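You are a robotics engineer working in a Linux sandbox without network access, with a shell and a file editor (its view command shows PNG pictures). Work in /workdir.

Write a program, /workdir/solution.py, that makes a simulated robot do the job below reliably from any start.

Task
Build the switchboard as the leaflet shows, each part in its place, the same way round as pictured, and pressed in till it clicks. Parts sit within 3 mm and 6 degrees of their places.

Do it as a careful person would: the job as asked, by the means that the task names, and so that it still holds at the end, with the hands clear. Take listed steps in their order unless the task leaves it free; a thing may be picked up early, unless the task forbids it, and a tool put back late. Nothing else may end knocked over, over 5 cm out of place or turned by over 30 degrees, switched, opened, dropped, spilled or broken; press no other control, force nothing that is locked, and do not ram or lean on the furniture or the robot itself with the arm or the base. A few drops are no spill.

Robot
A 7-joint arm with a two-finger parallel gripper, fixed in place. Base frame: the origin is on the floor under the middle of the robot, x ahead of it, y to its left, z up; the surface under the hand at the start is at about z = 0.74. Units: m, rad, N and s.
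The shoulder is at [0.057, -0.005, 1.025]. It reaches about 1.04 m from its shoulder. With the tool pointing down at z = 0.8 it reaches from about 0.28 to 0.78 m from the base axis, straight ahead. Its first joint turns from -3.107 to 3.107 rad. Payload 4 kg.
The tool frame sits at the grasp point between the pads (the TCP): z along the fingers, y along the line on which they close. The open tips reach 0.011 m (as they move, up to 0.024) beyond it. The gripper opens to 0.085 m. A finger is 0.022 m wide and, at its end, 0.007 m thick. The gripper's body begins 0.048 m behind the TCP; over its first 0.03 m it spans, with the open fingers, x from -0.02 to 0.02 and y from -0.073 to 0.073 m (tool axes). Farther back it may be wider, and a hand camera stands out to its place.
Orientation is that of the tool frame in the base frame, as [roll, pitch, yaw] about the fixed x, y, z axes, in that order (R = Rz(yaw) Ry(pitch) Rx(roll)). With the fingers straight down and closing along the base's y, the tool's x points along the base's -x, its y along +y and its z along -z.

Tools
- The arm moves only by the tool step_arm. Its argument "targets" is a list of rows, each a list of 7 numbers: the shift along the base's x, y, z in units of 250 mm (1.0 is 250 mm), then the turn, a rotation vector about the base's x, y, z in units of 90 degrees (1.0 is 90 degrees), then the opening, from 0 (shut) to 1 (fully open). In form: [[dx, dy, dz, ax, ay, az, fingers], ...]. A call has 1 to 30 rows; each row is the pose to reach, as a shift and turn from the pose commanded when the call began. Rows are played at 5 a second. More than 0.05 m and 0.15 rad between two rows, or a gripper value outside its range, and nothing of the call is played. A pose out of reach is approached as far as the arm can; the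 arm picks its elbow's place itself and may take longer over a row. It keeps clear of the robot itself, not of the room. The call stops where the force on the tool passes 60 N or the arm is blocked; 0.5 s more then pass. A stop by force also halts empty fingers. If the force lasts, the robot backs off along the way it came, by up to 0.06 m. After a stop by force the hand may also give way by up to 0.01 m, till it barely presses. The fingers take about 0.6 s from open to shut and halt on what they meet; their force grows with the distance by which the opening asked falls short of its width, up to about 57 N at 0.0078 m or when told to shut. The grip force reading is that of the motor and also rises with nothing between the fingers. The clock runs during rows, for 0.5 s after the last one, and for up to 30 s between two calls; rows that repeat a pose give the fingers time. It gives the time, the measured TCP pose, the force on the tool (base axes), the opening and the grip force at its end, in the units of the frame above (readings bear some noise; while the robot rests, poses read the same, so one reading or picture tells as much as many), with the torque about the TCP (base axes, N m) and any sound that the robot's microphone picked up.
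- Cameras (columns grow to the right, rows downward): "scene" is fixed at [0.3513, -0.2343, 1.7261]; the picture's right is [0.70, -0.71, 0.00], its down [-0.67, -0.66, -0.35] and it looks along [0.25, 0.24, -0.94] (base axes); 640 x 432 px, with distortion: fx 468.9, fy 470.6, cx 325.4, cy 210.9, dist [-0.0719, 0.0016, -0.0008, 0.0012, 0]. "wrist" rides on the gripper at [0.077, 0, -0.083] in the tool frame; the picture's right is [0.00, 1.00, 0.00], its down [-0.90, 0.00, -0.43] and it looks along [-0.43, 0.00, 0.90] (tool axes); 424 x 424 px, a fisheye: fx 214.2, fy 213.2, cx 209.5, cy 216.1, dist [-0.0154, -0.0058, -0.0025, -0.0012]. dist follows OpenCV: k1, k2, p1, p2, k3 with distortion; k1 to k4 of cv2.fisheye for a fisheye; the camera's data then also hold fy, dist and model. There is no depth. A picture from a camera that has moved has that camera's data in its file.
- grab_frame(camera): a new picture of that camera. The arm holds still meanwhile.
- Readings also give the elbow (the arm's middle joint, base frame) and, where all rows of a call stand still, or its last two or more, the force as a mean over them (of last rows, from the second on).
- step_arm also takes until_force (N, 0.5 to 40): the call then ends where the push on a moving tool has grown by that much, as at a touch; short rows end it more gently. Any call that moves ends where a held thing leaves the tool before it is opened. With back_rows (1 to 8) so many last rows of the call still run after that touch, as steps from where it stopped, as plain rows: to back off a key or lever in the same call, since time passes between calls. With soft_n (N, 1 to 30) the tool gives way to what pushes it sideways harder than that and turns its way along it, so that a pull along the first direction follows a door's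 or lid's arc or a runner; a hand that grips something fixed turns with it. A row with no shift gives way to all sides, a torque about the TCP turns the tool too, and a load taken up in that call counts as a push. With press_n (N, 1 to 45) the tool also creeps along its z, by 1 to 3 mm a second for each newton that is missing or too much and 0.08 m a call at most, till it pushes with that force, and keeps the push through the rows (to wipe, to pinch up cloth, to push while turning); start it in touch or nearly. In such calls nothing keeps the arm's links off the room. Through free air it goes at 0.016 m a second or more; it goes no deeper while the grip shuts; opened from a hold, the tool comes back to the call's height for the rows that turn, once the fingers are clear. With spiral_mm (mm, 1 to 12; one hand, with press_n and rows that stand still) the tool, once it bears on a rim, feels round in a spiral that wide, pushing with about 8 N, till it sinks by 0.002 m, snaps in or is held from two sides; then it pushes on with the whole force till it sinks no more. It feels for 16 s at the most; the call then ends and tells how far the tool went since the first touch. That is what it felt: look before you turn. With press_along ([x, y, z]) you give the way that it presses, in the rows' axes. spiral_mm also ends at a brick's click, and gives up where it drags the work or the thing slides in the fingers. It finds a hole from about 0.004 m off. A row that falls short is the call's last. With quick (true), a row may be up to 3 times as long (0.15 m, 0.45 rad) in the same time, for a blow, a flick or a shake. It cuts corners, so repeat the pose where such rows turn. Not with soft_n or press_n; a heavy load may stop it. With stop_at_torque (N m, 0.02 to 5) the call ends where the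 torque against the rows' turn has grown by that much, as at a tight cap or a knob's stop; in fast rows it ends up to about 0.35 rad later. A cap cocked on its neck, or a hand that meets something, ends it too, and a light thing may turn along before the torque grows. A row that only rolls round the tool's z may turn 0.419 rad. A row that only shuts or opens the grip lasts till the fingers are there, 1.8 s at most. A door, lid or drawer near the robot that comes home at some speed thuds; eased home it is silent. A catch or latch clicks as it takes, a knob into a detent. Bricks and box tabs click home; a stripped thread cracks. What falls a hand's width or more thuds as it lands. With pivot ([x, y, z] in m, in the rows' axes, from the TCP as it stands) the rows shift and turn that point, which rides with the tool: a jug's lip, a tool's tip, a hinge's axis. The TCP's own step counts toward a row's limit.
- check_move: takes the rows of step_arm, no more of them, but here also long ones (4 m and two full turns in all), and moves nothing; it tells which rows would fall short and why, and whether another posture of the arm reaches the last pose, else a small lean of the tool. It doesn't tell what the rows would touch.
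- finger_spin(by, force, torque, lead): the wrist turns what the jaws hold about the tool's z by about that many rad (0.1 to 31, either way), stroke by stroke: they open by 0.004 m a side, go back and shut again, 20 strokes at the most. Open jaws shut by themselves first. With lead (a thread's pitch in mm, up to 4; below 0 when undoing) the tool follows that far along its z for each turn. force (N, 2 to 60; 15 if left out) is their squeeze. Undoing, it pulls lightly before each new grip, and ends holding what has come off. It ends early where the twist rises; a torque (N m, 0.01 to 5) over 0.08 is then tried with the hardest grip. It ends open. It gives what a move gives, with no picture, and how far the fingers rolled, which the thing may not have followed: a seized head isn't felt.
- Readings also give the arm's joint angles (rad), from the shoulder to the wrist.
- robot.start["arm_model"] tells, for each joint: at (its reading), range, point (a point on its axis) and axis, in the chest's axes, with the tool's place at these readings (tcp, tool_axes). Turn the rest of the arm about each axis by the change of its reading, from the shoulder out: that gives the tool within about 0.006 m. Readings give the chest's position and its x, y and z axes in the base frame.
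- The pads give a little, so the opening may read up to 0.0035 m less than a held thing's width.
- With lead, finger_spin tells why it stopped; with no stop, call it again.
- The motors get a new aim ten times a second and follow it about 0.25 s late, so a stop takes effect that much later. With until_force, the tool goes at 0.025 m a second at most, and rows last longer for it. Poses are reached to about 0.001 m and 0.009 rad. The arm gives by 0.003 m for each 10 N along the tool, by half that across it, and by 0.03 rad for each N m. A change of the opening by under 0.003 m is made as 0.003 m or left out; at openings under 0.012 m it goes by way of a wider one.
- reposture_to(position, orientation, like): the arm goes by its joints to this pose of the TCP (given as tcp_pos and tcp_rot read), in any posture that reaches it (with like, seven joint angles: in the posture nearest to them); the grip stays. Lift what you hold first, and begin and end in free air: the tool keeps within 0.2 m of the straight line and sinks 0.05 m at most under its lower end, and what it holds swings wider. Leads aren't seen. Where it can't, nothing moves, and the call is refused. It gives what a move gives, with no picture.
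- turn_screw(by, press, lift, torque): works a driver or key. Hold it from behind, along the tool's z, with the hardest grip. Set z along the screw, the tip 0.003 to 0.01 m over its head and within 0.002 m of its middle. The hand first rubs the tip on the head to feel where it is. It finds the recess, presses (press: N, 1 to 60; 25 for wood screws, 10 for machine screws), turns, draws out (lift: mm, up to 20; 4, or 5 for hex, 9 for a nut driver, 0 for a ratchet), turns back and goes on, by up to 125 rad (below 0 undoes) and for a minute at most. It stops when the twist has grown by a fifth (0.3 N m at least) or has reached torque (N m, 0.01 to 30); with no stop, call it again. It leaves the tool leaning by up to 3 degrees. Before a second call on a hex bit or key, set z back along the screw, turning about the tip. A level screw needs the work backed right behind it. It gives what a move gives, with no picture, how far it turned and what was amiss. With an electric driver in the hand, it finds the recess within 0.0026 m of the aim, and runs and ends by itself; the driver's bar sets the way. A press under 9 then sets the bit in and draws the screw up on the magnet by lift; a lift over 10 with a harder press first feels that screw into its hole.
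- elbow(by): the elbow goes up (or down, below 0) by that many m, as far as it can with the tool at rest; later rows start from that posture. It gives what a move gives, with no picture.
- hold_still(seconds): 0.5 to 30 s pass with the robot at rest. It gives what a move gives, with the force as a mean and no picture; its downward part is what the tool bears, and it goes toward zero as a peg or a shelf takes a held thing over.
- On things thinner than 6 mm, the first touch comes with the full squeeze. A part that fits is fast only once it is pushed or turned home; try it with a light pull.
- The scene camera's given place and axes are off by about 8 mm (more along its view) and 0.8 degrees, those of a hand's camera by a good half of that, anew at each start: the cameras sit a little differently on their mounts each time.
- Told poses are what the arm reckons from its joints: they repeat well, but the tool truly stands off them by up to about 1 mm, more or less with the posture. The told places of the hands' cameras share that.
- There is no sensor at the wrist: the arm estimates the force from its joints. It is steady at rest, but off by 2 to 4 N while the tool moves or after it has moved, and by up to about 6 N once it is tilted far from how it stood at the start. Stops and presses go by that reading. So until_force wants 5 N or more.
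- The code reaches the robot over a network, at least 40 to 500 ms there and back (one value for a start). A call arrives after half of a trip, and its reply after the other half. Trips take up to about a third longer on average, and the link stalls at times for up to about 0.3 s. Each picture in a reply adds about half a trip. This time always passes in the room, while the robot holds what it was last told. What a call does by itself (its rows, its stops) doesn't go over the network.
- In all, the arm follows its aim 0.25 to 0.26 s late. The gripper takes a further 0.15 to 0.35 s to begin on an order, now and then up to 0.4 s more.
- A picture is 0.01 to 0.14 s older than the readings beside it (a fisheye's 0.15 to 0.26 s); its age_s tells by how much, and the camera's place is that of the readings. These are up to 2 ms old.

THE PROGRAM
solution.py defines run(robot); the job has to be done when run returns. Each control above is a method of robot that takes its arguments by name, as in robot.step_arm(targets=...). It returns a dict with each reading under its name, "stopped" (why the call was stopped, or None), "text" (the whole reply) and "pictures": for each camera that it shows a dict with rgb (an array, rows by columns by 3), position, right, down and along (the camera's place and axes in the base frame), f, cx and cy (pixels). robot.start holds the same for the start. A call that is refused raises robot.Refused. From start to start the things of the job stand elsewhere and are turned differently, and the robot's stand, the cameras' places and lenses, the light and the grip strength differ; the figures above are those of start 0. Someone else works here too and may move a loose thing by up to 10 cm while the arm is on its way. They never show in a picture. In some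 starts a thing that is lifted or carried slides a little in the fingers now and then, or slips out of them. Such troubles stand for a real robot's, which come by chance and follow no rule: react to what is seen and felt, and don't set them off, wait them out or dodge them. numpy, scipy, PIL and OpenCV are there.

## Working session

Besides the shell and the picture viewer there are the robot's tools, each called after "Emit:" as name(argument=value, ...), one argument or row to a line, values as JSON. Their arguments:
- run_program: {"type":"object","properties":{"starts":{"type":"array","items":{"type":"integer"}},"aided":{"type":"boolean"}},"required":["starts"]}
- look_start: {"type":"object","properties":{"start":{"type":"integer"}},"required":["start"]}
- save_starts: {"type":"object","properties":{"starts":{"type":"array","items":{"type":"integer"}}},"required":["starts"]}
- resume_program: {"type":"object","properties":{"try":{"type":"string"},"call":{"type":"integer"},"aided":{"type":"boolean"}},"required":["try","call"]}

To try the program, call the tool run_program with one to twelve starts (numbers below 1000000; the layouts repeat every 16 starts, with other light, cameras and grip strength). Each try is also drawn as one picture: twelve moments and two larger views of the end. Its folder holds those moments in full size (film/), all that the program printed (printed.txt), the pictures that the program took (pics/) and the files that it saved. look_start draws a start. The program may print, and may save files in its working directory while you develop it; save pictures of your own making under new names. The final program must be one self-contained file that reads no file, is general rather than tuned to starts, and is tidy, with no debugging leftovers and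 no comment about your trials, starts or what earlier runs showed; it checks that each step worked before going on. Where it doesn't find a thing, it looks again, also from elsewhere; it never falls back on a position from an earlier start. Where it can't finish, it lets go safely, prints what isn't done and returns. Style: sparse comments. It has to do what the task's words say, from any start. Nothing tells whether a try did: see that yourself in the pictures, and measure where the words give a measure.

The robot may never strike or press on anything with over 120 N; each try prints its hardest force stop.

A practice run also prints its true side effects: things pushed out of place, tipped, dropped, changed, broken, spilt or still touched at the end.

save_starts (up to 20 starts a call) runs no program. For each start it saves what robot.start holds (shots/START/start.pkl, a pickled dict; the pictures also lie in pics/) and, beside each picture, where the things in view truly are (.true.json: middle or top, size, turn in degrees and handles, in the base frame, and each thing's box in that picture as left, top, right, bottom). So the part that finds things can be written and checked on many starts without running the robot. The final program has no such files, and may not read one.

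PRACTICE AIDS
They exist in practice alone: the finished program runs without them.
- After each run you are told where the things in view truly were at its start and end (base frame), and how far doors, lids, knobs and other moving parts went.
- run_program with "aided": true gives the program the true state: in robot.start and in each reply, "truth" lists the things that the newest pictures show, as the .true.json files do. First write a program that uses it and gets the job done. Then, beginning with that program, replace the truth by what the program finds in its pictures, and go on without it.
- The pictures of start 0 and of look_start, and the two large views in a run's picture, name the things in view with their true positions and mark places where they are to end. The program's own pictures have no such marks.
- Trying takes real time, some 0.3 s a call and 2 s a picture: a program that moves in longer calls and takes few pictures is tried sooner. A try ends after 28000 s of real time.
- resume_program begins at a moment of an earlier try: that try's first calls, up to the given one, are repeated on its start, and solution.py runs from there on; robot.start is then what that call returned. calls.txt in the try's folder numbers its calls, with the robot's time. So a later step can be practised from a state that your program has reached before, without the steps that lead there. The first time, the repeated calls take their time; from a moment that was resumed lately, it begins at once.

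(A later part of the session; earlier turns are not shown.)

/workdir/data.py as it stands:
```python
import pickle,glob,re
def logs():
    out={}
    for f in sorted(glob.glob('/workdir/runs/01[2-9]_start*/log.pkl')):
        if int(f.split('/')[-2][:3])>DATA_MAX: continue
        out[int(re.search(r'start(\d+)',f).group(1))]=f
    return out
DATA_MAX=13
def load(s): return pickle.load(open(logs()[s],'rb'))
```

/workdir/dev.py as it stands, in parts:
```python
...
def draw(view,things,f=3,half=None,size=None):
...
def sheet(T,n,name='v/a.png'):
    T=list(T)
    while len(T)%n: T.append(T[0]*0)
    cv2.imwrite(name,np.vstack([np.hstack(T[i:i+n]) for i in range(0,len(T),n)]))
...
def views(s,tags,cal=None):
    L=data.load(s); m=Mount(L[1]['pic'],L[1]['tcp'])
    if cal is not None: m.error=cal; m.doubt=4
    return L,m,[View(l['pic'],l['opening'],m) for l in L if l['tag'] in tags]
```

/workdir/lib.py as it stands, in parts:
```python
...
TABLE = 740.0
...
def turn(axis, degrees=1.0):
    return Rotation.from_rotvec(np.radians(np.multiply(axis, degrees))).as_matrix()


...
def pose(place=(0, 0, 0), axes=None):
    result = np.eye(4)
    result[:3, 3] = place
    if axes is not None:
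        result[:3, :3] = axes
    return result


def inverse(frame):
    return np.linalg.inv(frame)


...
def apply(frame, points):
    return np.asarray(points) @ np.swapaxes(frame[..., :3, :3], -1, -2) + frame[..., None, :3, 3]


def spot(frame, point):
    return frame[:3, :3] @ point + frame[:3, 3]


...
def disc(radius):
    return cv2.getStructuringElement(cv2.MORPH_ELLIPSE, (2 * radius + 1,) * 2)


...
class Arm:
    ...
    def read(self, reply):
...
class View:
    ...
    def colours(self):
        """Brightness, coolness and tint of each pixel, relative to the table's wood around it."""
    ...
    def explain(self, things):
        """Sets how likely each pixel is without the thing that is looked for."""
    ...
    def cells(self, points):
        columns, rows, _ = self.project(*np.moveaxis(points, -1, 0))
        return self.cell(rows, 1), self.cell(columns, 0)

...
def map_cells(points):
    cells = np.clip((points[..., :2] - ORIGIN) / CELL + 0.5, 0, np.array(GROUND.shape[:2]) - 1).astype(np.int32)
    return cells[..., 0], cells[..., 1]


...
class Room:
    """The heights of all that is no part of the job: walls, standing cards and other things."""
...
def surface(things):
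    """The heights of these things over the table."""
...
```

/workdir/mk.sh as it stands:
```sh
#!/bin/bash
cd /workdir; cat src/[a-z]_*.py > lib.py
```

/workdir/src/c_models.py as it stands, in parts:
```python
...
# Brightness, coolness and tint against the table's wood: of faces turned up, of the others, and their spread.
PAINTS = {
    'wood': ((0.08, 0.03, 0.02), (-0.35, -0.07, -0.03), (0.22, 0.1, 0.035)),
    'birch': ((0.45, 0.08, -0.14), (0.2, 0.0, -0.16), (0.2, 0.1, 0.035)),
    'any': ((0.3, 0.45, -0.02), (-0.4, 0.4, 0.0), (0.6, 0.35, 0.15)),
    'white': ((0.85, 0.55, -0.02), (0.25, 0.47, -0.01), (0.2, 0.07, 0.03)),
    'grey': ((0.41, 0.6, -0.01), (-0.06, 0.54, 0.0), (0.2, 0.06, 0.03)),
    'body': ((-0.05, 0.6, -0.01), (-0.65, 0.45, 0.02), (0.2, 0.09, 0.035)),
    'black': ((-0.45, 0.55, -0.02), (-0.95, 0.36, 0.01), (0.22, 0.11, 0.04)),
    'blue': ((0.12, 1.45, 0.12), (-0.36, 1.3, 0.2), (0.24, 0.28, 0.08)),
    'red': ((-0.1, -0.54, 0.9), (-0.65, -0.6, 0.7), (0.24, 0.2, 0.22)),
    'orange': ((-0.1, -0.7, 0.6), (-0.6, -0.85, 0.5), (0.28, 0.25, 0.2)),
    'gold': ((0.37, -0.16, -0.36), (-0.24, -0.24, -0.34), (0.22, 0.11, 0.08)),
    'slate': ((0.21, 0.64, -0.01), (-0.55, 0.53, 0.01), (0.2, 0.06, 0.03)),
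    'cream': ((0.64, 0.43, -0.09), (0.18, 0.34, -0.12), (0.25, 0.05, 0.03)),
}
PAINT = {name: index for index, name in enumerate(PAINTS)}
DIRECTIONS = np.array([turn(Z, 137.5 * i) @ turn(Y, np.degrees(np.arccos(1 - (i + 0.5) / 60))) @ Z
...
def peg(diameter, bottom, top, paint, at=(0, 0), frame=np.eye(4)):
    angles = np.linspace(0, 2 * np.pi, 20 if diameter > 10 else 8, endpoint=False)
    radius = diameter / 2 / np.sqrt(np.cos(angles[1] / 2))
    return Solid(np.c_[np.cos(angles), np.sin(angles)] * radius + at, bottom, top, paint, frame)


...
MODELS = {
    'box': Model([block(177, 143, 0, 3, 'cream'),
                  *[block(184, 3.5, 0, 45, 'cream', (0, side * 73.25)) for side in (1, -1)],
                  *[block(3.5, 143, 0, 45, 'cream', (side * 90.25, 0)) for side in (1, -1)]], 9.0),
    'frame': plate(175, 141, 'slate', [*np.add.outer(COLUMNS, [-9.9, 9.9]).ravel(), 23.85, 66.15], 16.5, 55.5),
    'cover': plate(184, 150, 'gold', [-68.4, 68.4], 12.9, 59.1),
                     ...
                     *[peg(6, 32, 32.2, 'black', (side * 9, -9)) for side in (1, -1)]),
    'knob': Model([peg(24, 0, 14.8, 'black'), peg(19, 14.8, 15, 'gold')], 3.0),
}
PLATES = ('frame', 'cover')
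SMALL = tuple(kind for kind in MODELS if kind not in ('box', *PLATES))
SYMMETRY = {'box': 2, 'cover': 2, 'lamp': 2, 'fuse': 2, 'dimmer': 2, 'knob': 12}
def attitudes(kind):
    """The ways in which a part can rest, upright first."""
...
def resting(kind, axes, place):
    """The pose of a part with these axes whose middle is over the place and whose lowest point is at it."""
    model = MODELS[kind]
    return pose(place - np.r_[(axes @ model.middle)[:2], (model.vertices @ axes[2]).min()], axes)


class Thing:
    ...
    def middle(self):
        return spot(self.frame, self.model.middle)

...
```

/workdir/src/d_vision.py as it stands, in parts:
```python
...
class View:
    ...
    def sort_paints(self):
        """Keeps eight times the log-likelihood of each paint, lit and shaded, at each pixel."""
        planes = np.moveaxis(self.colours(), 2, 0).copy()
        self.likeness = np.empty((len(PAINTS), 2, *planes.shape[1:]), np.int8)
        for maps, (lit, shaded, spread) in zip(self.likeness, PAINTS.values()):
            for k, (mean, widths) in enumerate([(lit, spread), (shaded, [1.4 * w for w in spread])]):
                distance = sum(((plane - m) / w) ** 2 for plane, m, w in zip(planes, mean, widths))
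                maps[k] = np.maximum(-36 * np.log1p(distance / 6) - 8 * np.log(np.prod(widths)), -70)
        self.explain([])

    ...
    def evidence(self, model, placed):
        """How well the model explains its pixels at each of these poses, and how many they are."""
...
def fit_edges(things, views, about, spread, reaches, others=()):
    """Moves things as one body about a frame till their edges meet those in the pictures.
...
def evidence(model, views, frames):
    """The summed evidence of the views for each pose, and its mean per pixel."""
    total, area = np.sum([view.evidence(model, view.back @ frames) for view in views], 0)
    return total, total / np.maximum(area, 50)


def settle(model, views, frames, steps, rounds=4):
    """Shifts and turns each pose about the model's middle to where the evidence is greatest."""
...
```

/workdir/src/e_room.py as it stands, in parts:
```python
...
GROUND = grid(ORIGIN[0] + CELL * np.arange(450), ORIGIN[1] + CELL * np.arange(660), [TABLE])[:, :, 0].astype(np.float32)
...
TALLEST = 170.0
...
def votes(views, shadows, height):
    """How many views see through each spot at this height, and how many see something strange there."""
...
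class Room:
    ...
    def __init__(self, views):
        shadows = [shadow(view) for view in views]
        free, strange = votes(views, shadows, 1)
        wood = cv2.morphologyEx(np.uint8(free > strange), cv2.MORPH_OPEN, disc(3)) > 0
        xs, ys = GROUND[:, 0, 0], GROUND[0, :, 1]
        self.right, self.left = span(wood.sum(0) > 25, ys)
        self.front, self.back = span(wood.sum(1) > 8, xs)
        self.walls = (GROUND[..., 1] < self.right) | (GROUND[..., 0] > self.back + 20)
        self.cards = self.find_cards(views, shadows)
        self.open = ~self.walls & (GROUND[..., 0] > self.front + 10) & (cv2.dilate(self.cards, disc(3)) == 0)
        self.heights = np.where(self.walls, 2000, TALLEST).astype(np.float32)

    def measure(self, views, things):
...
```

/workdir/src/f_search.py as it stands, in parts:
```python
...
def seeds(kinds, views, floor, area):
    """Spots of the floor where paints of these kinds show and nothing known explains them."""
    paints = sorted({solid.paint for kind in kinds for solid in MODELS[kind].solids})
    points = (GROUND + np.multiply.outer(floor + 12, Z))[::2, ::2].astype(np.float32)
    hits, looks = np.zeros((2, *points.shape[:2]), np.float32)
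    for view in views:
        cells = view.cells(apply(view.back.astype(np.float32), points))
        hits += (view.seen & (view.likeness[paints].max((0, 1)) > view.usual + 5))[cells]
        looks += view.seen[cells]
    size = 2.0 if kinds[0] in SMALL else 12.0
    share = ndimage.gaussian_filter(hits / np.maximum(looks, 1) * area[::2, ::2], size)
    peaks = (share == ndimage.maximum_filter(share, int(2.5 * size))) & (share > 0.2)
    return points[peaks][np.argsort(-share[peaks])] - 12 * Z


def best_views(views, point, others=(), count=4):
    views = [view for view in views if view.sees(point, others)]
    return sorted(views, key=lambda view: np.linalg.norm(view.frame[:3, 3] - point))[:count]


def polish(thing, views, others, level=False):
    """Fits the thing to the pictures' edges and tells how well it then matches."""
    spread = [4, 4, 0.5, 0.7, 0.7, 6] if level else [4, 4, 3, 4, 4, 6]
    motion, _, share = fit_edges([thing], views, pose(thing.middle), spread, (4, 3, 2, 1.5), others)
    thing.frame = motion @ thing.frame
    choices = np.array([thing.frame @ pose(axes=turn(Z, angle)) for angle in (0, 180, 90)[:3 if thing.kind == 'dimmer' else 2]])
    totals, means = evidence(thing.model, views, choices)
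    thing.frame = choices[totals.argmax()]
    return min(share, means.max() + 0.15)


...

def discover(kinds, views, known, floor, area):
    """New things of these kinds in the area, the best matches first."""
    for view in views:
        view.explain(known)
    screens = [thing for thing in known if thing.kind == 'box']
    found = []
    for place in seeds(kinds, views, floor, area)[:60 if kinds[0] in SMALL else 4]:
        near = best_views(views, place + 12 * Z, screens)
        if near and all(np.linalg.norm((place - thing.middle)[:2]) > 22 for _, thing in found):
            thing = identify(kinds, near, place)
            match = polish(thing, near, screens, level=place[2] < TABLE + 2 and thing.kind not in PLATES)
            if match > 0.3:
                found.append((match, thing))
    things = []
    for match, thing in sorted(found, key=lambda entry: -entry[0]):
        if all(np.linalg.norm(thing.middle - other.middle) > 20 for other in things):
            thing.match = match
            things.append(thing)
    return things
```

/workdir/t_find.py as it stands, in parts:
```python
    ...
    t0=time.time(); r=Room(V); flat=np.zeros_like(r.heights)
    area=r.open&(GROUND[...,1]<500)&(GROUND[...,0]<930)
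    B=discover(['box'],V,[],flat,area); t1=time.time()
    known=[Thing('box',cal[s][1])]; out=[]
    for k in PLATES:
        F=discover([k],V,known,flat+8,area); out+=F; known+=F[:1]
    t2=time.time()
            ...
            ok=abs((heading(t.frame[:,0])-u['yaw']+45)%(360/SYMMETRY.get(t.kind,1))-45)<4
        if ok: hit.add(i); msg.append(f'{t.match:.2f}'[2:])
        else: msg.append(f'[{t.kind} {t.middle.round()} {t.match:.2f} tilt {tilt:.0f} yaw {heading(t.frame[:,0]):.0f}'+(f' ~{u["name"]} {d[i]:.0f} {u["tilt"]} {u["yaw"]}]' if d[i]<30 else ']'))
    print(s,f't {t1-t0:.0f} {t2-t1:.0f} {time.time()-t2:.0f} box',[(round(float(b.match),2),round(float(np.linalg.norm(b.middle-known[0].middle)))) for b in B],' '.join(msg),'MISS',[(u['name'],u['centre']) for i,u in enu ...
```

```bash
cd /workdir && python - <<'E'
s=open('/workdir/src/c_models.py').read()
a=s.index("PAINTS = {"); b=s.index("PAINT = {")
s=s[:a]+'''PAINTS = {
    'wood': ((0.02, 0.03, 0.02), (-0.25, -0.07, -0.03), (0.13, 0.1, 0.035)),
    'birch': ((0.35, 0.08, -0.14), (0.3, 0.0, -0.18), (0.13, 0.1, 0.035)),
    'any': ((0.4, 0.45, -0.02), (-0.3, 0.4, 0.0), (0.5, 0.35, 0.15)),
    'white': ((0.98, 0.55, -0.03), (0.38, 0.47, -0.01), (0.17, 0.06, 0.03)),
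    'grey': ((0.51, 0.6, -0.01), (0.08, 0.54, 0.0), (0.15, 0.06, 0.03)),
    'body': ((0.06, 0.6, 0.0), (-0.5, 0.45, 0.02), (0.15, 0.09, 0.035)),
    'black': ((-0.32, 0.55, -0.02), (-0.78, 0.36, 0.01), (0.16, 0.11, 0.04)),
    'blue': ((0.25, 1.45, 0.11), (-0.24, 1.3, 0.2), (0.17, 0.28, 0.08)),
    'red': ((0.03, -0.56, 0.9), (-0.5, -0.65, 0.68), (0.17, 0.22, 0.2)),
    'orange': ((0.0, -0.7, 0.62), (-0.45, -0.85, 0.5), (0.22, 0.22, 0.15)),
    'gold': ((0.52, -0.16, -0.36), (-0.08, -0.24, -0.35), (0.18, 0.11, 0.08)),
    'slate': ((0.32, 0.64, -0.01), (-0.42, 0.52, 0.01), (0.17, 0.06, 0.03)),
    'cream': ((0.73, 0.43, -0.09), (0.26, 0.34, -0.12), (0.22, 0.05, 0.03)),
}
'''+s[b:]
open('/workdir/src/c_models.py','w').write(s)
s=open('/workdir/src/d_vision.py').read()
s=s.replace("[1.4 * w for w in spread]","[1.6 * w for w in spread]")
open('/workdir/src/d_vision.py','w').write(s)

s=open('/workdir/src/e_room.py').read()
s=s.replace('''        self.heights = np.where(self.walls, 2000, TALLEST).astype(np.float32)
''','''        free, strange = votes(views, shadows, 85)
        self.low = (cv2.erode(np.uint8(self.open), disc(5)) > 0) & (2 * free >= strange) & (GROUND[..., 0] < self.back - 40)
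        self.heights = np.where(self.walls, 2000, TALLEST).astype(np.float32)
''')
open('/workdir/src/e_room.py','w').write(s)

s=open('/workdir/src/f_search.py').read()
a=s.index("def polish"); b=s.index("def discover")
s=s[:a]+'''def polish(thing, views, others=(), level=False):
    """Fits the thing to the pictures' edges and tells how well it then matches."""
    spread = [4, 4, 0.5, 0.7, 0.7, 6] if level else [4, 4, 3, 4, 4, 6]
    for reaches in (4, 3), (2, 1.5):
        turns = range(0, 360, 90 if thing.kind in WIDE else 180)
        choices = np.array([thing.frame @ pose(axes=turn(Z, angle)) for angle in turns])
        totals, means = evidence(thing.model, views, choices)
        thing.frame = choices[totals.argmax()]
        motion, _, share = fit_edges([thing], views, pose(thing.middle), spread, reaches, others)
        thing.frame = motion @ thing.frame
    thing.share, thing.mean = share, means.max()
    thing.match = min(share, means.max() + 0.15)
    return thing.match


def identify(kinds, views, place):
    """The kind and pose that explain the pictures best at this place."""
    level = place[2] < TABLE + 2
    trials = []
    for kind in kinds:
        frames = np.array([resting(kind, turn(Z, yaw) @ axes, place) for axes in attitudes(kind) for yaw in range(0, 360, 20)])
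        totals = evidence(MODELS[kind], views[:2], frames)[0].reshape(-1, 18)
        picks = [18 * row + column for row in np.argsort(-totals.max(1))[:4]
                 for column in np.argsort(-totals[row])[:2 if kind in SMALL else 6]]
        trials.append((totals.max(), kind, frames[picks]))
    results = []
    for _, kind, frames in sorted(trials, key=lambda trial: -trial[0])[:4]:
        reach = 6 if kind in SMALL else 12
        frames, totals = settle(MODELS[kind], views[:2], frames, [reach, reach, 0, 0, 0, 10], 2)
        results.append((totals.max(), kind, frames[np.argsort(-totals)[:3]]))
    finals = []
    for _, kind, frames in sorted(results, key=lambda result: -result[0])[:2]:
        steps = [2, 2, 0, 0, 0, 4] if level and kind not in PLATES else [3, 3, 4, 4, 4, 4]
        frames, totals = settle(MODELS[kind], views, frames, steps, 3)
        finals.append((totals.max(), Thing(kind, frames[totals.argmax()])))
    return max(finals, key=lambda final: final[0])[1]


'''+s[b:]
a=s.index("    found = []")
s=s[:a]+'''    found = []
    for place in seeds(kinds, views, floor, area)[:40 if kinds[0] in SMALL else 3]:
        near = best_views(views, place + 12 * Z, screens)
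        if near and all(np.linalg.norm((place - thing.middle)[:2]) > 22 for thing in found):
            thing = identify(kinds, near, place)
            if polish(thing, near, screens, level=place[2] < TABLE + 2 and thing.kind not in PLATES) > 0.3:
                found.append(thing)
    things = []
    for thing in sorted(found, key=lambda thing: -thing.match):
        if all(np.linalg.norm(thing.middle - other.middle) > 20 for other in things):
            things.append(thing)
    return things
'''
s=s.replace("size = 2.0 if","size = 1.5 if").replace("int(2.5 * size))) & (share > 0.2)","int(3 * size) + 1)) & (share > 0.25)")
open('/workdir/src/f_search.py','w').write(s)
s=open('/workdir/src/c_models.py').read()
s=s.replace("PLATES = ('frame', 'cover')\n","PLATES, WIDE = ('frame', 'cover'), ('dimmer', 'socket')\n")
open('/workdir/src/c_models.py','w').write(s)
s=open('/workdir/t_find.py').read()
s=s.replace("area=r.open&(GROUND[...,1]<500)&(GROUND[...,0]<930)","area=r.low&(GROUND[...,1]<500)").replace("V,[],flat,area)","V,[],flat,r.open)").replace("flat+8,area","flat+8,r.open")
s=s.replace("msg.append(f'{t.match:.2f}'[2:])","msg.append(f'{t.share*100:.0f}/{t.mean*100:.0f}')").replace("{t.match:.2f} tilt","{t.share*100:.0f}/{t.mean*100:.0f} tilt").replace("{t.middle.round()}","{t.middle[:2].astype(int)}")
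open('/workdir/t_find.py','w').write(s)
E
./mk.sh; export OMP_NUM_THREADS=1 OPENBLAS_NUM_THREADS=1; python t_find.py 16 42 17 19 27 34 37 > o1.txt & python t_find.py 23 25 29 36 38 40 44 47 > o2.txt; wait; cat o1.txt o2.txt
```

```text
16 t 1 1 6 box [(0.88, 0)] 84/98 75/86 82/94 80/92 78/80 76/93 71/82 70/88 68/94 66/92 57/71 47/67 [socket [1017 -200] 34/43 tilt 81 yaw -92] MISS [('dimmer knob', [0.687, -0.307, 0.747])]
42 t 1 1 5 box [(0.56, 7), (0.42, 615)] 85/98 79/86 85/93 80/79 77/85 76/89 75/96 73/77 70/87 70/94 66/94 52/50 77/23 [socket [1015 -190] 35/36 tilt 81 yaw -92] [switch [1014  418] 35/38 tilt 81 yaw -88] MISS []
17 t 1 1 5 box [(0.85, 1)] 70/97 79/85 75/87 74/80 73/81 72/95 72/89 72/89 71/81 67/84 64/80 62/69 [switch [667 453] 34/31 tilt 85 yaw 88] 74/19 [switch [ 794 -206] 31/59 tilt 7 yaw -180] MISS []
19 t 1 1 5 box [(0.97, 1)] 91/98 87/99 86/90 86/97 86/89 84/93 84/91 79/89 77/87 77/82 68/67 67/71 [switch [667 451] 39/29 tilt 86 yaw -81] [dimmer [582 445] 32/61 tilt 1 yaw -178] MISS [('dimmer knob', [0.888, -0.301, 0.747])]
27 t 1 1 5 box [(0.96, 0)] 89/97 [frame [1098 -200] 41/30 tilt 17 yaw -110] 84/76 90/95 86/95 83/97 82/90 79/90 78/86 78/96 77/86 73/91 [socket [756   7] 50/40 tilt 85 yaw -178 ~light switch module 13 85 -178.0] [switch [1015  252] 31/82 tilt 81 yaw -86] MISS [('light switch module', [0.76, 0.006, 0.751]), ('dimmer knob', [0.832, -0.213, 0.747])]
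34 t 1 1 6 box [(0.73, 4)] 78/98 74/81 75/82 73/95 70/93 67/90 67/84 64/82 64/91 [dimmer [ 855 -280] 59/81 tilt 2 yaw -36 ~fan dimmer module 2 0 -126.0] 58/72 [dimmer [190 295] 34/79 tilt 85 yaw -95] [switch [1014  274] 34/55 tilt 81 yaw -88] [switch [667 116] 31/17 tilt 1 yaw -168 ~light switch module 11 0 10.0] 71/16 MISS [('light switch module', [0.665, 0.127, 0.757]), ('fan dimmer module', [0.856, -0.28, 0.761])]
37 t 1 1 5 box [(0.78, 0)] 75/97 73/87 [dimmer [ 709 -154] 66/93 tilt 1 yaw -43 ~fan dimmer module 0 0 48.0] 64/86 63/75 61/82 60/89 60/91 60/59 56/67 47/70 [fuse [ 792 -189] 38/58 tilt 179 yaw 141 ~fuse module 8 85 -39.0] [dimmer [190 298] 32/76 tilt 80 yaw -174] MISS [('fan dimmer module', [0.71, -0.155, 0.761]), ('fuse module', [0.797, -0.192, 0.751]), ('dimmer knob', [0.711, -0.325, 0.747])]
23 t 1 1 6 box [(0.88, 0)] 84/98 77/69 80/94 77/88 74/95 70/83 67/85 66/91 64/86 64/53 60/72 [dimmer [ 866 -313] 44/60 tilt 2 yaw 70 ~fan dimmer module 2 0 -20.0] [switch [668 452] 32/28 tilt 87 yaw 49] MISS [('fan dimmer module', [0.867, -0.314, 0.761]), ('dimmer knob', [0.742, -0.402, 0.747])]
25 t 1 1 5 box [(0.93, 0)] 89/96 82/88 84/90 83/96 78/94 78/95 76/89 75/80 73/93 73/88 72/90 68/61 MISS [('dimmer knob', [0.633, -0.292, 0.747])]
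29 t 1 1 5 box [(0.98, 0)] 86/97 90/92 81/81 81/89 81/94 79/93 76/83 74/88 74/87 73/92 68/69 65/64 [switch [ 185 -129] 55/57 tilt 86 yaw 177] [fuse [165 337] 39/73 tilt 81 yaw 21] [socket [583 444] 36/70 tilt 1 yaw 180] [switch [667 451] 36/32 tilt 85 yaw -80] [socket [1017 -293] 34/41 tilt 86 yaw 89] MISS [('dimmer knob', [0.847, -0.312, 0.747])]
36 t 1 1 5 box [(0.91, 0)] 78/97 78/99 [dimmer [ 700 -322] 75/94 tilt 1 yaw -159 ~fan dimmer module 1 0 -69.0] 73/91 72/92 72/89 71/79 68/86 66/93 65/74 61/91 38/36 [switch [668 453] 34/34 tilt 86 yaw 65] MISS [('fan dimmer module', [0.7, -0.323, 0.761]), ('dimmer knob', [0.857, -0.371, 0.747])]
38 t 1 1 5 box [(0.92, 0)] 82/97 79/99 80/96 78/90 76/84 75/88 73/78 71/81 70/93 69/85 64/91 43/36 [socket [1016  183] 31/58 tilt 80 yaw 177] [socket [582 444] 31/69 tilt 1 yaw -179] MISS [('dimmer knob', [0.878, -0.374, 0.747])]
40 t 1 1 5 box [(0.95, 0)] 87/97 [frame [142 289] 35/46 tilt 1 yaw -88] 86/95 86/91 86/89 84/87 84/92 [dimmer [ 674 -140] 80/93 tilt 1 yaw 116 ~fan dimmer module 1 0 -154.0] 77/92 74/94 72/72 64/65 48/64 [dimmer [184 402] 43/89 tilt 81 yaw -102] [socket [1017 -194] 38/26 tilt 81 yaw 86] [dimmer [186 302] 34/79 tilt 80 yaw -9] [dimmer [184 226] 34/92 tilt 86 yaw -6] [dimmer [182 364] 32/74 tilt 84 yaw 9] [dimmer [154 380] 31/94 tilt 179 yaw -54] MISS [('fan dimmer module', [0.675, -0.141, 0.761]), ('dimmer knob', [0.701, -0.311, 0.747])]
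44 t 1 1 6 box [(0.98, 1)] 81/93 95/80 86/94 85/95 85/78 79/93 79/81 78/87 78/88 77/82 75/80 [dimmer [ 689 -239] 72/93 tilt 1 yaw -64 ~fan dimmer module 1 0 26.0] [switch [666 454] 37/26 tilt 85 yaw -61] [socket [583 444] 35/68 tilt 0 yaw -179] [socket [1019  184] 35/62 tilt 85 yaw -6] 90/17 MISS [('fan dimmer module', [0.688, -0.24, 0.761])]
47 t 1 1 5 box [(0.74, 4)] 87/98 87/97 86/89 85/92 82/94 [dimmer [ 687 -159] 82/95 tilt 0 yaw -172 ~fan dimmer module 1 0 -82.0] 82/91 81/95 81/90 79/85 77/86 76/78 [switch [ 794 -114] 42/64 tilt 6 yaw -177] [switch [1015  295] 30/63 tilt 81 yaw -91] MISS [('fan dimmer module', [0.687, -0.16, 0.761]), ('dimmer knob', [0.851, -0.276, 0.747])]
```

```bash
cd /workdir && cat > t_dim.py <<'E'
from dev import *
cal=pickle.load(open('cal.pkl','rb')); TH=pickle.load(open('things.pkl','rb'))
K=[]
for s in data.logs():
    L,m,V=views(s,['far','near','calib','hub'],cal[s][0]); things=[Thing(*t) for t in TH[s]]
    d=[t for t in things if t.kind=='dimmer'][0]; k=[t for t in things if t.kind=='knob'][0]
    for v in best_views(V,k.middle,count=3): K.append(v.colours()[v.cells(spot(v.back@k.frame,[0,0,15]))])
    out=[]
    for n in(4,10):
        near=best_views(V,d.middle,things[:1],n); r=[]
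        for a in(0,90):
            t=Thing('dimmer',d.frame@pose(axes=turn(Z,a)))
            mo,_,sh=fit_edges([t],near,pose(t.middle),[2,2,1,1,1,2],(2,1.5),things[:1]); r.append([sh,evidence(t.model,near,(mo@t.frame)[None])[0][0]])
        r=np.array(r); out+=[100*(r[0,0]-r[1,0]),100*(r[0,1]/r[1,1]-1)]
    print(s,np.array(out))
print(np.median(K,0),np.std(K,0))
E
python t_dim.py
```

```text
16 [1.63 2.36 1.72 1.81]
27 [3.21 2.07 5.24 0.89]
34 [ 3.63 -2.84  3.63 -2.84]
37 [0.36 0.53 2.19 0.12]
17 [1.58 0.85 2.15 0.08]
19 [0.3  1.8  2.7  1.12]
23 [ 0.91 -1.43  0.91 -1.43]
25 [0.54 0.01 1.93 0.15]
29 [2.61 0.49 2.61 0.49]
36 [ 0.55 -0.7   1.7  -0.09]
38 [0.04 3.45 1.87 3.16]
40 [ 3.61 -0.66  6.65  0.22]
42 [-6.43  1.08 -0.21  1.16]
44 [ 1.31  0.89  2.94 -0.28]
47 [2.44 1.36 3.15 0.33]
[ 0.19 -0.43 -0.61] [0.24 0.27 0.17]
```

```bash
cd /workdir && python - <<'E'
s=open('/workdir/src/c_models.py').read()
s=s.replace("    'slate':","    'brass': ((0.3, -0.52, -0.7), (-0.2, -0.5, -0.55), (0.22, 0.2, 0.13)),\n    'slate':").replace("peg(19, 14.8, 15, 'gold')","peg(19, 14.8, 15, 'brass')")
open('/workdir/src/c_models.py','w').write(s)
s=open('/workdir/src/f_search.py').read()
a=s.index("def polish")
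s=s[:a]+'''def polish(thing, views, others=(), level=False):
    """Fits the thing to the pictures' edges and notes how well it then matches."""
    spread = [4, 4, 0.5, 0.7, 0.7, 6] if level else [4, 4, 3, 4, 4, 6]
    reaches = (4, 3, 2, 1.5) if thing.kind in SMALL else (8, 6, 4, 3, 2, 1.5)
    motion, _, share = fit_edges([thing], views, pose(thing.middle), spread, reaches, others)
    thing.frame = motion @ thing.frame
    thing.share, thing.mean = share, evidence(thing.model, views, thing.frame[None])[1][0]
    thing.match = np.sqrt(share * max(thing.mean, 0))
    return thing.match


def way_round(thing, views, others=()):
    """Turns the thing's pose to where its marks and its body fit best; gives that turn."""
    merits = {}
    for angle in range(0, 360 // SYMMETRY.get(thing.kind, 1), 90 if thing.kind in WIDE else 180):
        trial = Thing(thing.kind, thing.frame @ pose(axes=turn(Z, angle)))
        motion, _, share = fit_edges([trial], views, pose(thing.middle), [1] * 6, (2, 1.5), others)
        mean = evidence(thing.model, views, (motion @ trial.frame)[None])[1][0]
        merits[angle] = share + (0.3 if thing.kind == 'dimmer' else 1.0) * mean
    angle = max(merits, key=merits.get)
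    thing.frame = thing.frame @ pose(axes=turn(Z, angle))
    thing.merits = merits
    return angle


def guesses(kind, views, place):
    """The most likely resting poses at this place."""
    frames = np.array([resting(kind, turn(Z, yaw) @ axes, place) for axes in attitudes(kind) for yaw in range(0, 360, 15)])
    totals = evidence(MODELS[kind], views, frames)[0].reshape(-1, 24)
    peaks = np.where(totals >= ndimage.maximum_filter1d(totals, 3, mode='wrap'), totals, -1e9).ravel()
    return totals.max(), frames[np.argsort(-peaks)[:8]]


def identify(kinds, views, place):
    """The kinds and poses that explain the pictures best around this place."""
    results = []
    starts = {kind: guesses(kind, views[:2], place) for kind in kinds}
    for kind in sorted(kinds, key=lambda kind: -starts[kind][0])[:4]:
        model, frames = MODELS[kind], starts[kind][1]
        steps = [6, 6, 0, 0, 0, 8] if kind in SMALL else [12, 12, 0, 0, 0, 8]
        frames, totals = settle(model, views[:2], frames, steps, 2)
        again = guesses(kind, views[:3], np.r_[spot(frames[totals.argmax()], model.middle)[:2], place[2]])[1]
        frames, totals = settle(model, views[:3], np.vstack([frames[np.argsort(-totals)[:2]], again[:5]]), steps, 2)
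        results.append((totals.max(), kind, frames[np.argsort(-totals)[:2]]))
    for _, kind, frames in sorted(results, key=lambda result: -result[0])[:2]:
        steps = [2, 2, 0, 0, 0, 4] if place[2] < TABLE + 2 else [3, 3, 4, 4, 4, 4]
        frames, totals = settle(MODELS[kind], views, frames, steps, 3)
        yield totals.max(), Thing(kind, frames[totals.argmax()])


def discover(kinds, views, known, floor, area):
    """New things of these kinds in the area, the best matches first."""
    for view in views:
        view.explain(known)
    screens = [thing for thing in known if thing.kind == 'box']
    margin = cv2.dilate(np.uint8(area), disc(4))
    found = []
    for place in seeds(kinds, views, floor, area)[:40 if kinds[0] in SMALL else 3]:
        near = best_views(views, place + 12 * Z, screens)
        if near and all(np.linalg.norm((place - thing.middle)[:2]) > 20 for thing in found if thing.match > 0.6):
            choices = [(total * polish(thing, near, screens, place[2] < TABLE + 2), thing)
                       for total, thing in identify(kinds, near, place)]
            thing = max(choices, key=lambda choice: choice[0])[1]
            if thing.match > 0.35 and margin[map_cells(thing.middle)]:
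                way_round(thing, near, screens)
                found.append(thing)
    things = []
    for thing in sorted(found, key=lambda thing: -thing.match):
        if all(np.linalg.norm(thing.middle - other.middle) > 20 for other in things):
            things.append(thing)
    return things
'''
open('/workdir/src/f_search.py','w').write(s)
s=open('/workdir/t_find.py').read()
s=s.replace("f'{t.share*100:.0f}/{t.mean*100:.0f}')","f'{t.match*100:.0f}')")
open('/workdir/t_find.py','w').write(s)
E
./mk.sh; cat > tf.sh <<'E'
export OMP_NUM_THREADS=1 OPENBLAS_NUM_THREADS=1; python t_find.py 16 42 17 19 27 34 37 > o1.txt & python t_find.py 23 25 29 36 38 40 44 47 > o2.txt; wait; cat o1.txt o2.txt
E
bash tf.sh
```

```text
16 t 1 1 9 box [(0.88, 0)] 91 81 87 85 83 80 80 77 77 76 64 56 MISS [('dimmer knob', [0.687, -0.307, 0.747])]
42 t 1 1 10 box [(0.91, 1)] 91 82 90 85 82 81 [dimmer [709 175] 67/94 tilt 1 yaw -140 ~fan dimmer module 1 0 130.0] 78 77 75 71 67 MISS [('fan dimmer module', [0.711, 0.175, 0.761]), ('dimmer knob', [0.784, -0.207, 0.747])]
17 t 1 1 9 box [(0.87, 0)] 82 82 81 81 78 77 76 75 75 73 71 64 [socket [582 444] 32/69 tilt 0 yaw -89] MISS [('dimmer knob', [0.735, -0.297, 0.747])]
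19 t 1 1 9 box [(0.93, 0)] 94 93 [dimmer [738  72] 84/96 tilt 1 yaw 30 ~fan dimmer module 2 0 -60.0] 88 87 86 86 84 82 80 68 67 [socket [582 445] 35/70 tilt 1 yaw -88] MISS [('fan dimmer module', [0.738, 0.072, 0.761]), ('dimmer knob', [0.888, -0.301, 0.747])]
27 t 1 1 9 box [(0.93, 0)] 93 80 92 90 88 86 86 85 83 83 81 80 MISS [('dimmer knob', [0.832, -0.213, 0.747])]
34 t 1 1 10 box [(0.79, 4)] 87 78 81 81 80 77 74 73 72 71 65 49 MISS [('dimmer knob', [0.709, -0.262, 0.747])]
37 t 1 1 9 box [(0.83, 0)] 85 80 78 74 73 72 71 69 67 60 57 56 MISS [('dimmer knob', [0.711, -0.325, 0.747])]
23 t 1 1 10 box [(0.88, 0)] 91 73 85 83 82 77 76 74 74 66 61 51 MISS [('dimmer knob', [0.742, -0.402, 0.747])]
25 t 1 1 9 box [(0.91, 0)] 92 85 88 87 85 84 83 81 81 79 78 64 MISS [('dimmer knob', [0.633, -0.292, 0.747])]
29 t 1 1 9 box [(0.93, 0)] 91 91 86 84 82 81 80 80 80 80 69 66 [socket [583 444] 36/68 tilt 1 yaw -90] [switch [494 443] 28/61 tilt 0 yaw -0] [dimmer [194 234] 27/61 tilt 86 yaw 73] MISS [('dimmer knob', [0.847, -0.312, 0.747])]
36 t 1 1 9 box [(0.9, 0)] 87 87 84 83 81 80 79 77 76 74 69 37 MISS [('dimmer knob', [0.857, -0.371, 0.747])]
38 t 1 1 9 box [(0.9, 0)] 90 88 [dimmer [ 709 -244] 78/95 tilt 1 yaw 177 ~fan dimmer module 1 0 87.0] 84 81 79 78 77 77 76 76 [socket [582 444] 30/68 tilt 1 yaw -89] 39 MISS [('fan dimmer module', [0.71, -0.245, 0.761]), ('dimmer knob', [0.878, -0.374, 0.747])]
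40 t 1 1 9 box [(0.92, 0)] 92 90 88 87 86 86 85 84 82 73 64 [dimmer [183 402] 44/89 tilt 81 yaw -106] 56 [dimmer [184 223] 34/89 tilt 86 yaw 175] [dimmer [186 306] 33/82 tilt 81 yaw -102] MISS [('dimmer knob', [0.701, -0.311, 0.747])]
44 t 1 1 9 box [(0.92, 1)] 86 87 90 89 85 83 82 82 82 81 80 77 [socket [582 444] 35/66 tilt 1 yaw -89] MISS [('dimmer knob', [0.683, -0.378, 0.747])]
47 t 1 1 9 box [(0.9, 0)] 92 92 88 88 87 86 86 84 83 82 82 77 MISS [('dimmer knob', [0.851, -0.276, 0.747])]
```

```bash
cd /workdir && cat > t_k.py <<'E'
from dev import *
cal=pickle.load(open('cal.pkl','rb')); TH=pickle.load(open('things.pkl','rb'))
T=[]
for s in (16,42,17):
    L,m,V=views(s,['far','near','calib','hub'],cal[s][0]); things=[Thing(*t) for t in TH[s]]
    k=[t for t in things if t.kind=='knob'][0]; near=best_views(V,k.middle)
    print(k.frame[:3,3],evidence(k.model,near,k.frame[None]))
    for v in near[:2]:
        M=k.model; P=v.back@k.frame; eye=inverse(P)[:3,3]; c=v.cells(apply(P,M.points)); vis=(M.normals@eye>M.depths)
        for p in set(M.paints):
            for top in(0,1):
                q=vis&(M.paints==p)&((M.normals[:,2]>0.5)==top)
                if q.any(): print(p,top,q.sum(),np.median(v.colours()[c][q],0),np.median(v.likeness[p,1-top][c][q].astype(int)-v.usual[c][q]))
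        T.append(draw(v,[k],8,110))
sheet(T,6)
E
python t_k.py
```

```text
[ 687.   -308.02  740.66] (array([6.09], dtype=float32), array([0.01], dtype=float32))
11 1 41 [ 0.2  -0.24 -0.43] 26.0
6 0 50 [-0.51  0.11 -0.03] -6.0
6 1 25 [-0.23  0.   -0.18] -36.0
11 1 41 [ 0.11 -0.25 -0.45] 26.0
6 0 50 [-0.56  0.01 -0.01] -8.0
6 1 25 [-0.23 -0.06 -0.24] -42.0
[ 782.65 -205.13  741.41] (array([118.99], dtype=float32), array([0.16], dtype=float32))
11 1 41 [ 0.37 -0.24 -0.48] 34.0
6 0 40 [-0.37  0.17 -0.01] -8.0
6 1 25 [-0.32 -0.04 -0.26] -39.0
11 1 41 [ 0.25 -0.2  -0.44] 24.0
6 0 50 [-0.73  0.1  -0.05] 12.0
6 1 25 [-0.21 -0.08 -0.23] -42.0
[ 734.98 -296.11  741.65] (array([73.37], dtype=float32), array([0.1], dtype=float32))
11 1 41 [ 0.39 -0.25 -0.47] 32.0
6 1 25 [-0.23 -0.04 -0.23] -37.0
11 1 41 [ 0.15 -0.19 -0.41] 18.0
6 0 45 [-0.64  0.1  -0.01] 6.0
6 1 25 [-0.23 -0.03 -0.23] -37.0
```

View /workdir/v/a.png

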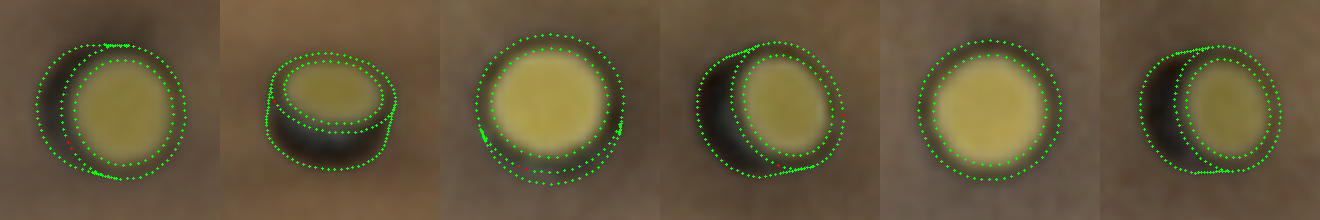

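```bash
cd /workdir && python - <<'E'
s=open('/workdir/src/c_models.py').read()
s=s.replace("    'brass': ((0.3, -0.52, -0.7), (-0.2, -0.5, -0.55), (0.22, 0.2, 0.13)),\n","    'brass': ((0.3, -0.27, -0.48), (-0.15, -0.27, -0.42), (0.2, 0.14, 0.1)),\n    'rim': ((-0.28, 0.12, -0.16), (-0.7, 0.18, -0.01), (0.14, 0.2, 0.09)),\n").replace("peg(24, 0, 14.8, 'black')","peg(24, 0, 14.8, 'rim')")
open('/workdir/src/c_models.py','w').write(s)
s=open('/workdir/t_find.py').read()
s=s.replace("&(GROUND[...,1]<500)","&(GROUND[...,1]<500)&(GROUND[...,0]>230)")
open('/workdir/t_find.py','w').write(s)
E
./mk.sh; bash tf.sh | cut -c1-230
```

```text
16 t 1 1 9 box [(0.88, 0)] 91 81 87 85 83 80 80 77 77 76 64 64 56 MISS []
42 t 1 1 10 box [(0.91, 1)] 91 82 90 85 82 81 [dimmer [709 175] 67/94 tilt 1 yaw -140 ~fan dimmer module 1 0 130.0] 78 77 75 75 70 67 MISS [('fan dimmer module', [0.711, 0.175, 0.761])]
17 t 1 1 10 box [(0.87, 0)] 82 82 81 81 78 77 76 75 75 73 72 71 64 [socket [582 444] 32/69 tilt 0 yaw -89] MISS []
19 t 1 1 9 box [(0.93, 0)] 94 93 [dimmer [738  72] 84/96 tilt 1 yaw 30 ~fan dimmer module 2 0 -60.0] 88 87 86 86 84 82 80 68 67 [socket [582 445] 35/70 tilt 1 yaw -88] MISS [('fan dimmer module', [0.738, 0.072, 0.761]), ('dimmer k
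27 t 1 1 10 box [(0.93, 0)] 93 80 92 90 88 86 86 85 83 83 81 80 63 MISS []
34 t 1 2 12 box [(0.79, 4)] 87 78 81 81 80 77 74 73 72 71 67 65 49 MISS []
37 t 1 1 12 box [(0.83, 0)] 85 80 78 74 73 72 71 69 67 60 57 56 MISS [('dimmer knob', [0.711, -0.325, 0.747])]
23 t 1 1 9 box [(0.88, 0)] 91 73 85 83 82 77 76 74 74 61 58 51 MISS [('bell push module', [0.699, -0.156, 0.757])]
25 t 1 1 9 box [(0.91, 0)] 92 85 88 87 85 84 83 81 81 79 78 73 64 MISS []
29 t 1 1 10 box [(0.93, 0)] 91 91 86 84 82 81 80 80 80 80 69 66 [socket [583 444] 36/68 tilt 1 yaw -90] [switch [494 443] 28/61 tilt 0 yaw -0] MISS [('dimmer knob', [0.847, -0.312, 0.747])]
36 t 1 1 9 box [(0.9, 0)] 87 87 84 83 81 80 79 77 76 74 69 47 37 MISS []
38 t 1 1 9 box [(0.9, 0)] 90 88 [dimmer [ 709 -244] 78/95 tilt 1 yaw 177 ~fan dimmer module 1 0 87.0] 84 81 79 78 77 77 76 76 55 [socket [582 444] 30/68 tilt 1 yaw -89] 39 MISS [('fan dimmer module', [0.71, -0.245, 0.761])]
40 t 1 1 12 box [(0.92, 0)] 92 90 88 87 86 86 85 84 82 73 73 64 56 MISS []
44 t 1 1 13 box [(0.92, 1)] 86 87 90 89 85 83 82 82 82 81 80 77 76 [socket [582 444] 35/66 tilt 1 yaw -89] MISS []
47 t 1 2 14 box [(0.9, 0)] 92 92 88 88 87 86 86 84 83 82 82 77 61 MISS []
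```

```bash
cd /workdir && cat > t_k.py <<'E'
from dev import *
cal=pickle.load(open('cal.pkl','rb')); TH=pickle.load(open('things.pkl','rb'))
T=[]
for s,kind in ((19,'knob'),(37,'knob'),(29,'knob'),(23,'bell push')):
    L,m,V=views(s,['far','near','calib','hub'],cal[s][0]); things=[Thing(*t) for t in TH[s]]
    k=[t for t in things if t.kind==kind][0]; near=best_views(V,k.middle,things[:1]); r=Room(V)
    known=[t for t in things if t.kind not in SMALL]
    for v in V: v.explain(known)
    S=seeds(SMALL,V,r.heights*0,r.low&(GROUND[...,1]<500)&(GROUND[...,0]>230)&(surface(known)==0)); d=np.linalg.norm((S-k.middle)[:,:2],axis=1)
    print(s,len(S),d.argmin(),d.min(),r.low[map_cells(k.middle)],len(near),evidence(k.model,near,k.frame[None]))
    for tot,t in identify(SMALL,near,S[d.argmin()]): print('   ',t.kind,tot,t.middle-k.middle,polish(t,near,things[:1],True),t.share,t.mean)
    for v in near[:3]: T.append(draw(v,[k],6,110))
sheet(T,6)
E
python t_k.py
```

```text
19 47 11 4.594033643827854 True 4 (array([-67.95], dtype=float32), array([-0.12], dtype=float32))
    socket 852.3395 [ 67.17 106.62   8.33] 0.31131821850558344 0.22113892825218845 0.43827215
    knob -66.338715 [-0.23 -0.74 -0.27] 0.0 0.40690246 -0.14962202
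37 50 5 57.36647000960317 False 4 (array([346.14], dtype=float32), array([0.53], dtype=float32))
    switch 939.24445 [31.55 53.26 10.85] 0.56668544 0.5552856 0.5783193
    knob -113.548225 [98.86 54.93  5.46] 0.0 0.5070803430998883 -0.34159407
29 47 11 0.2385864006552617 True 4 (array([163.87], dtype=float32), array([0.27], dtype=float32))
    switch 361.92383 [-24.04  67.58  13.08] 0.18552132 0.15436213 0.22297025
    knob 165.16742 [ 0.14  0.2  -0.88] 0.34746462 0.47156978 0.25602078
23 45 9 4.8744733168496 True 4 (array([1700.73], dtype=float32), array([0.72], dtype=float32))
    fuse 2594.9558 [ 4.09 58.5  -8.51] 0.75077015 0.6376836 0.88391155
    bell push 1750.2915 [ 0.3  -0.18 -1.64] 0.6572111 0.5997896 0.72012997
```

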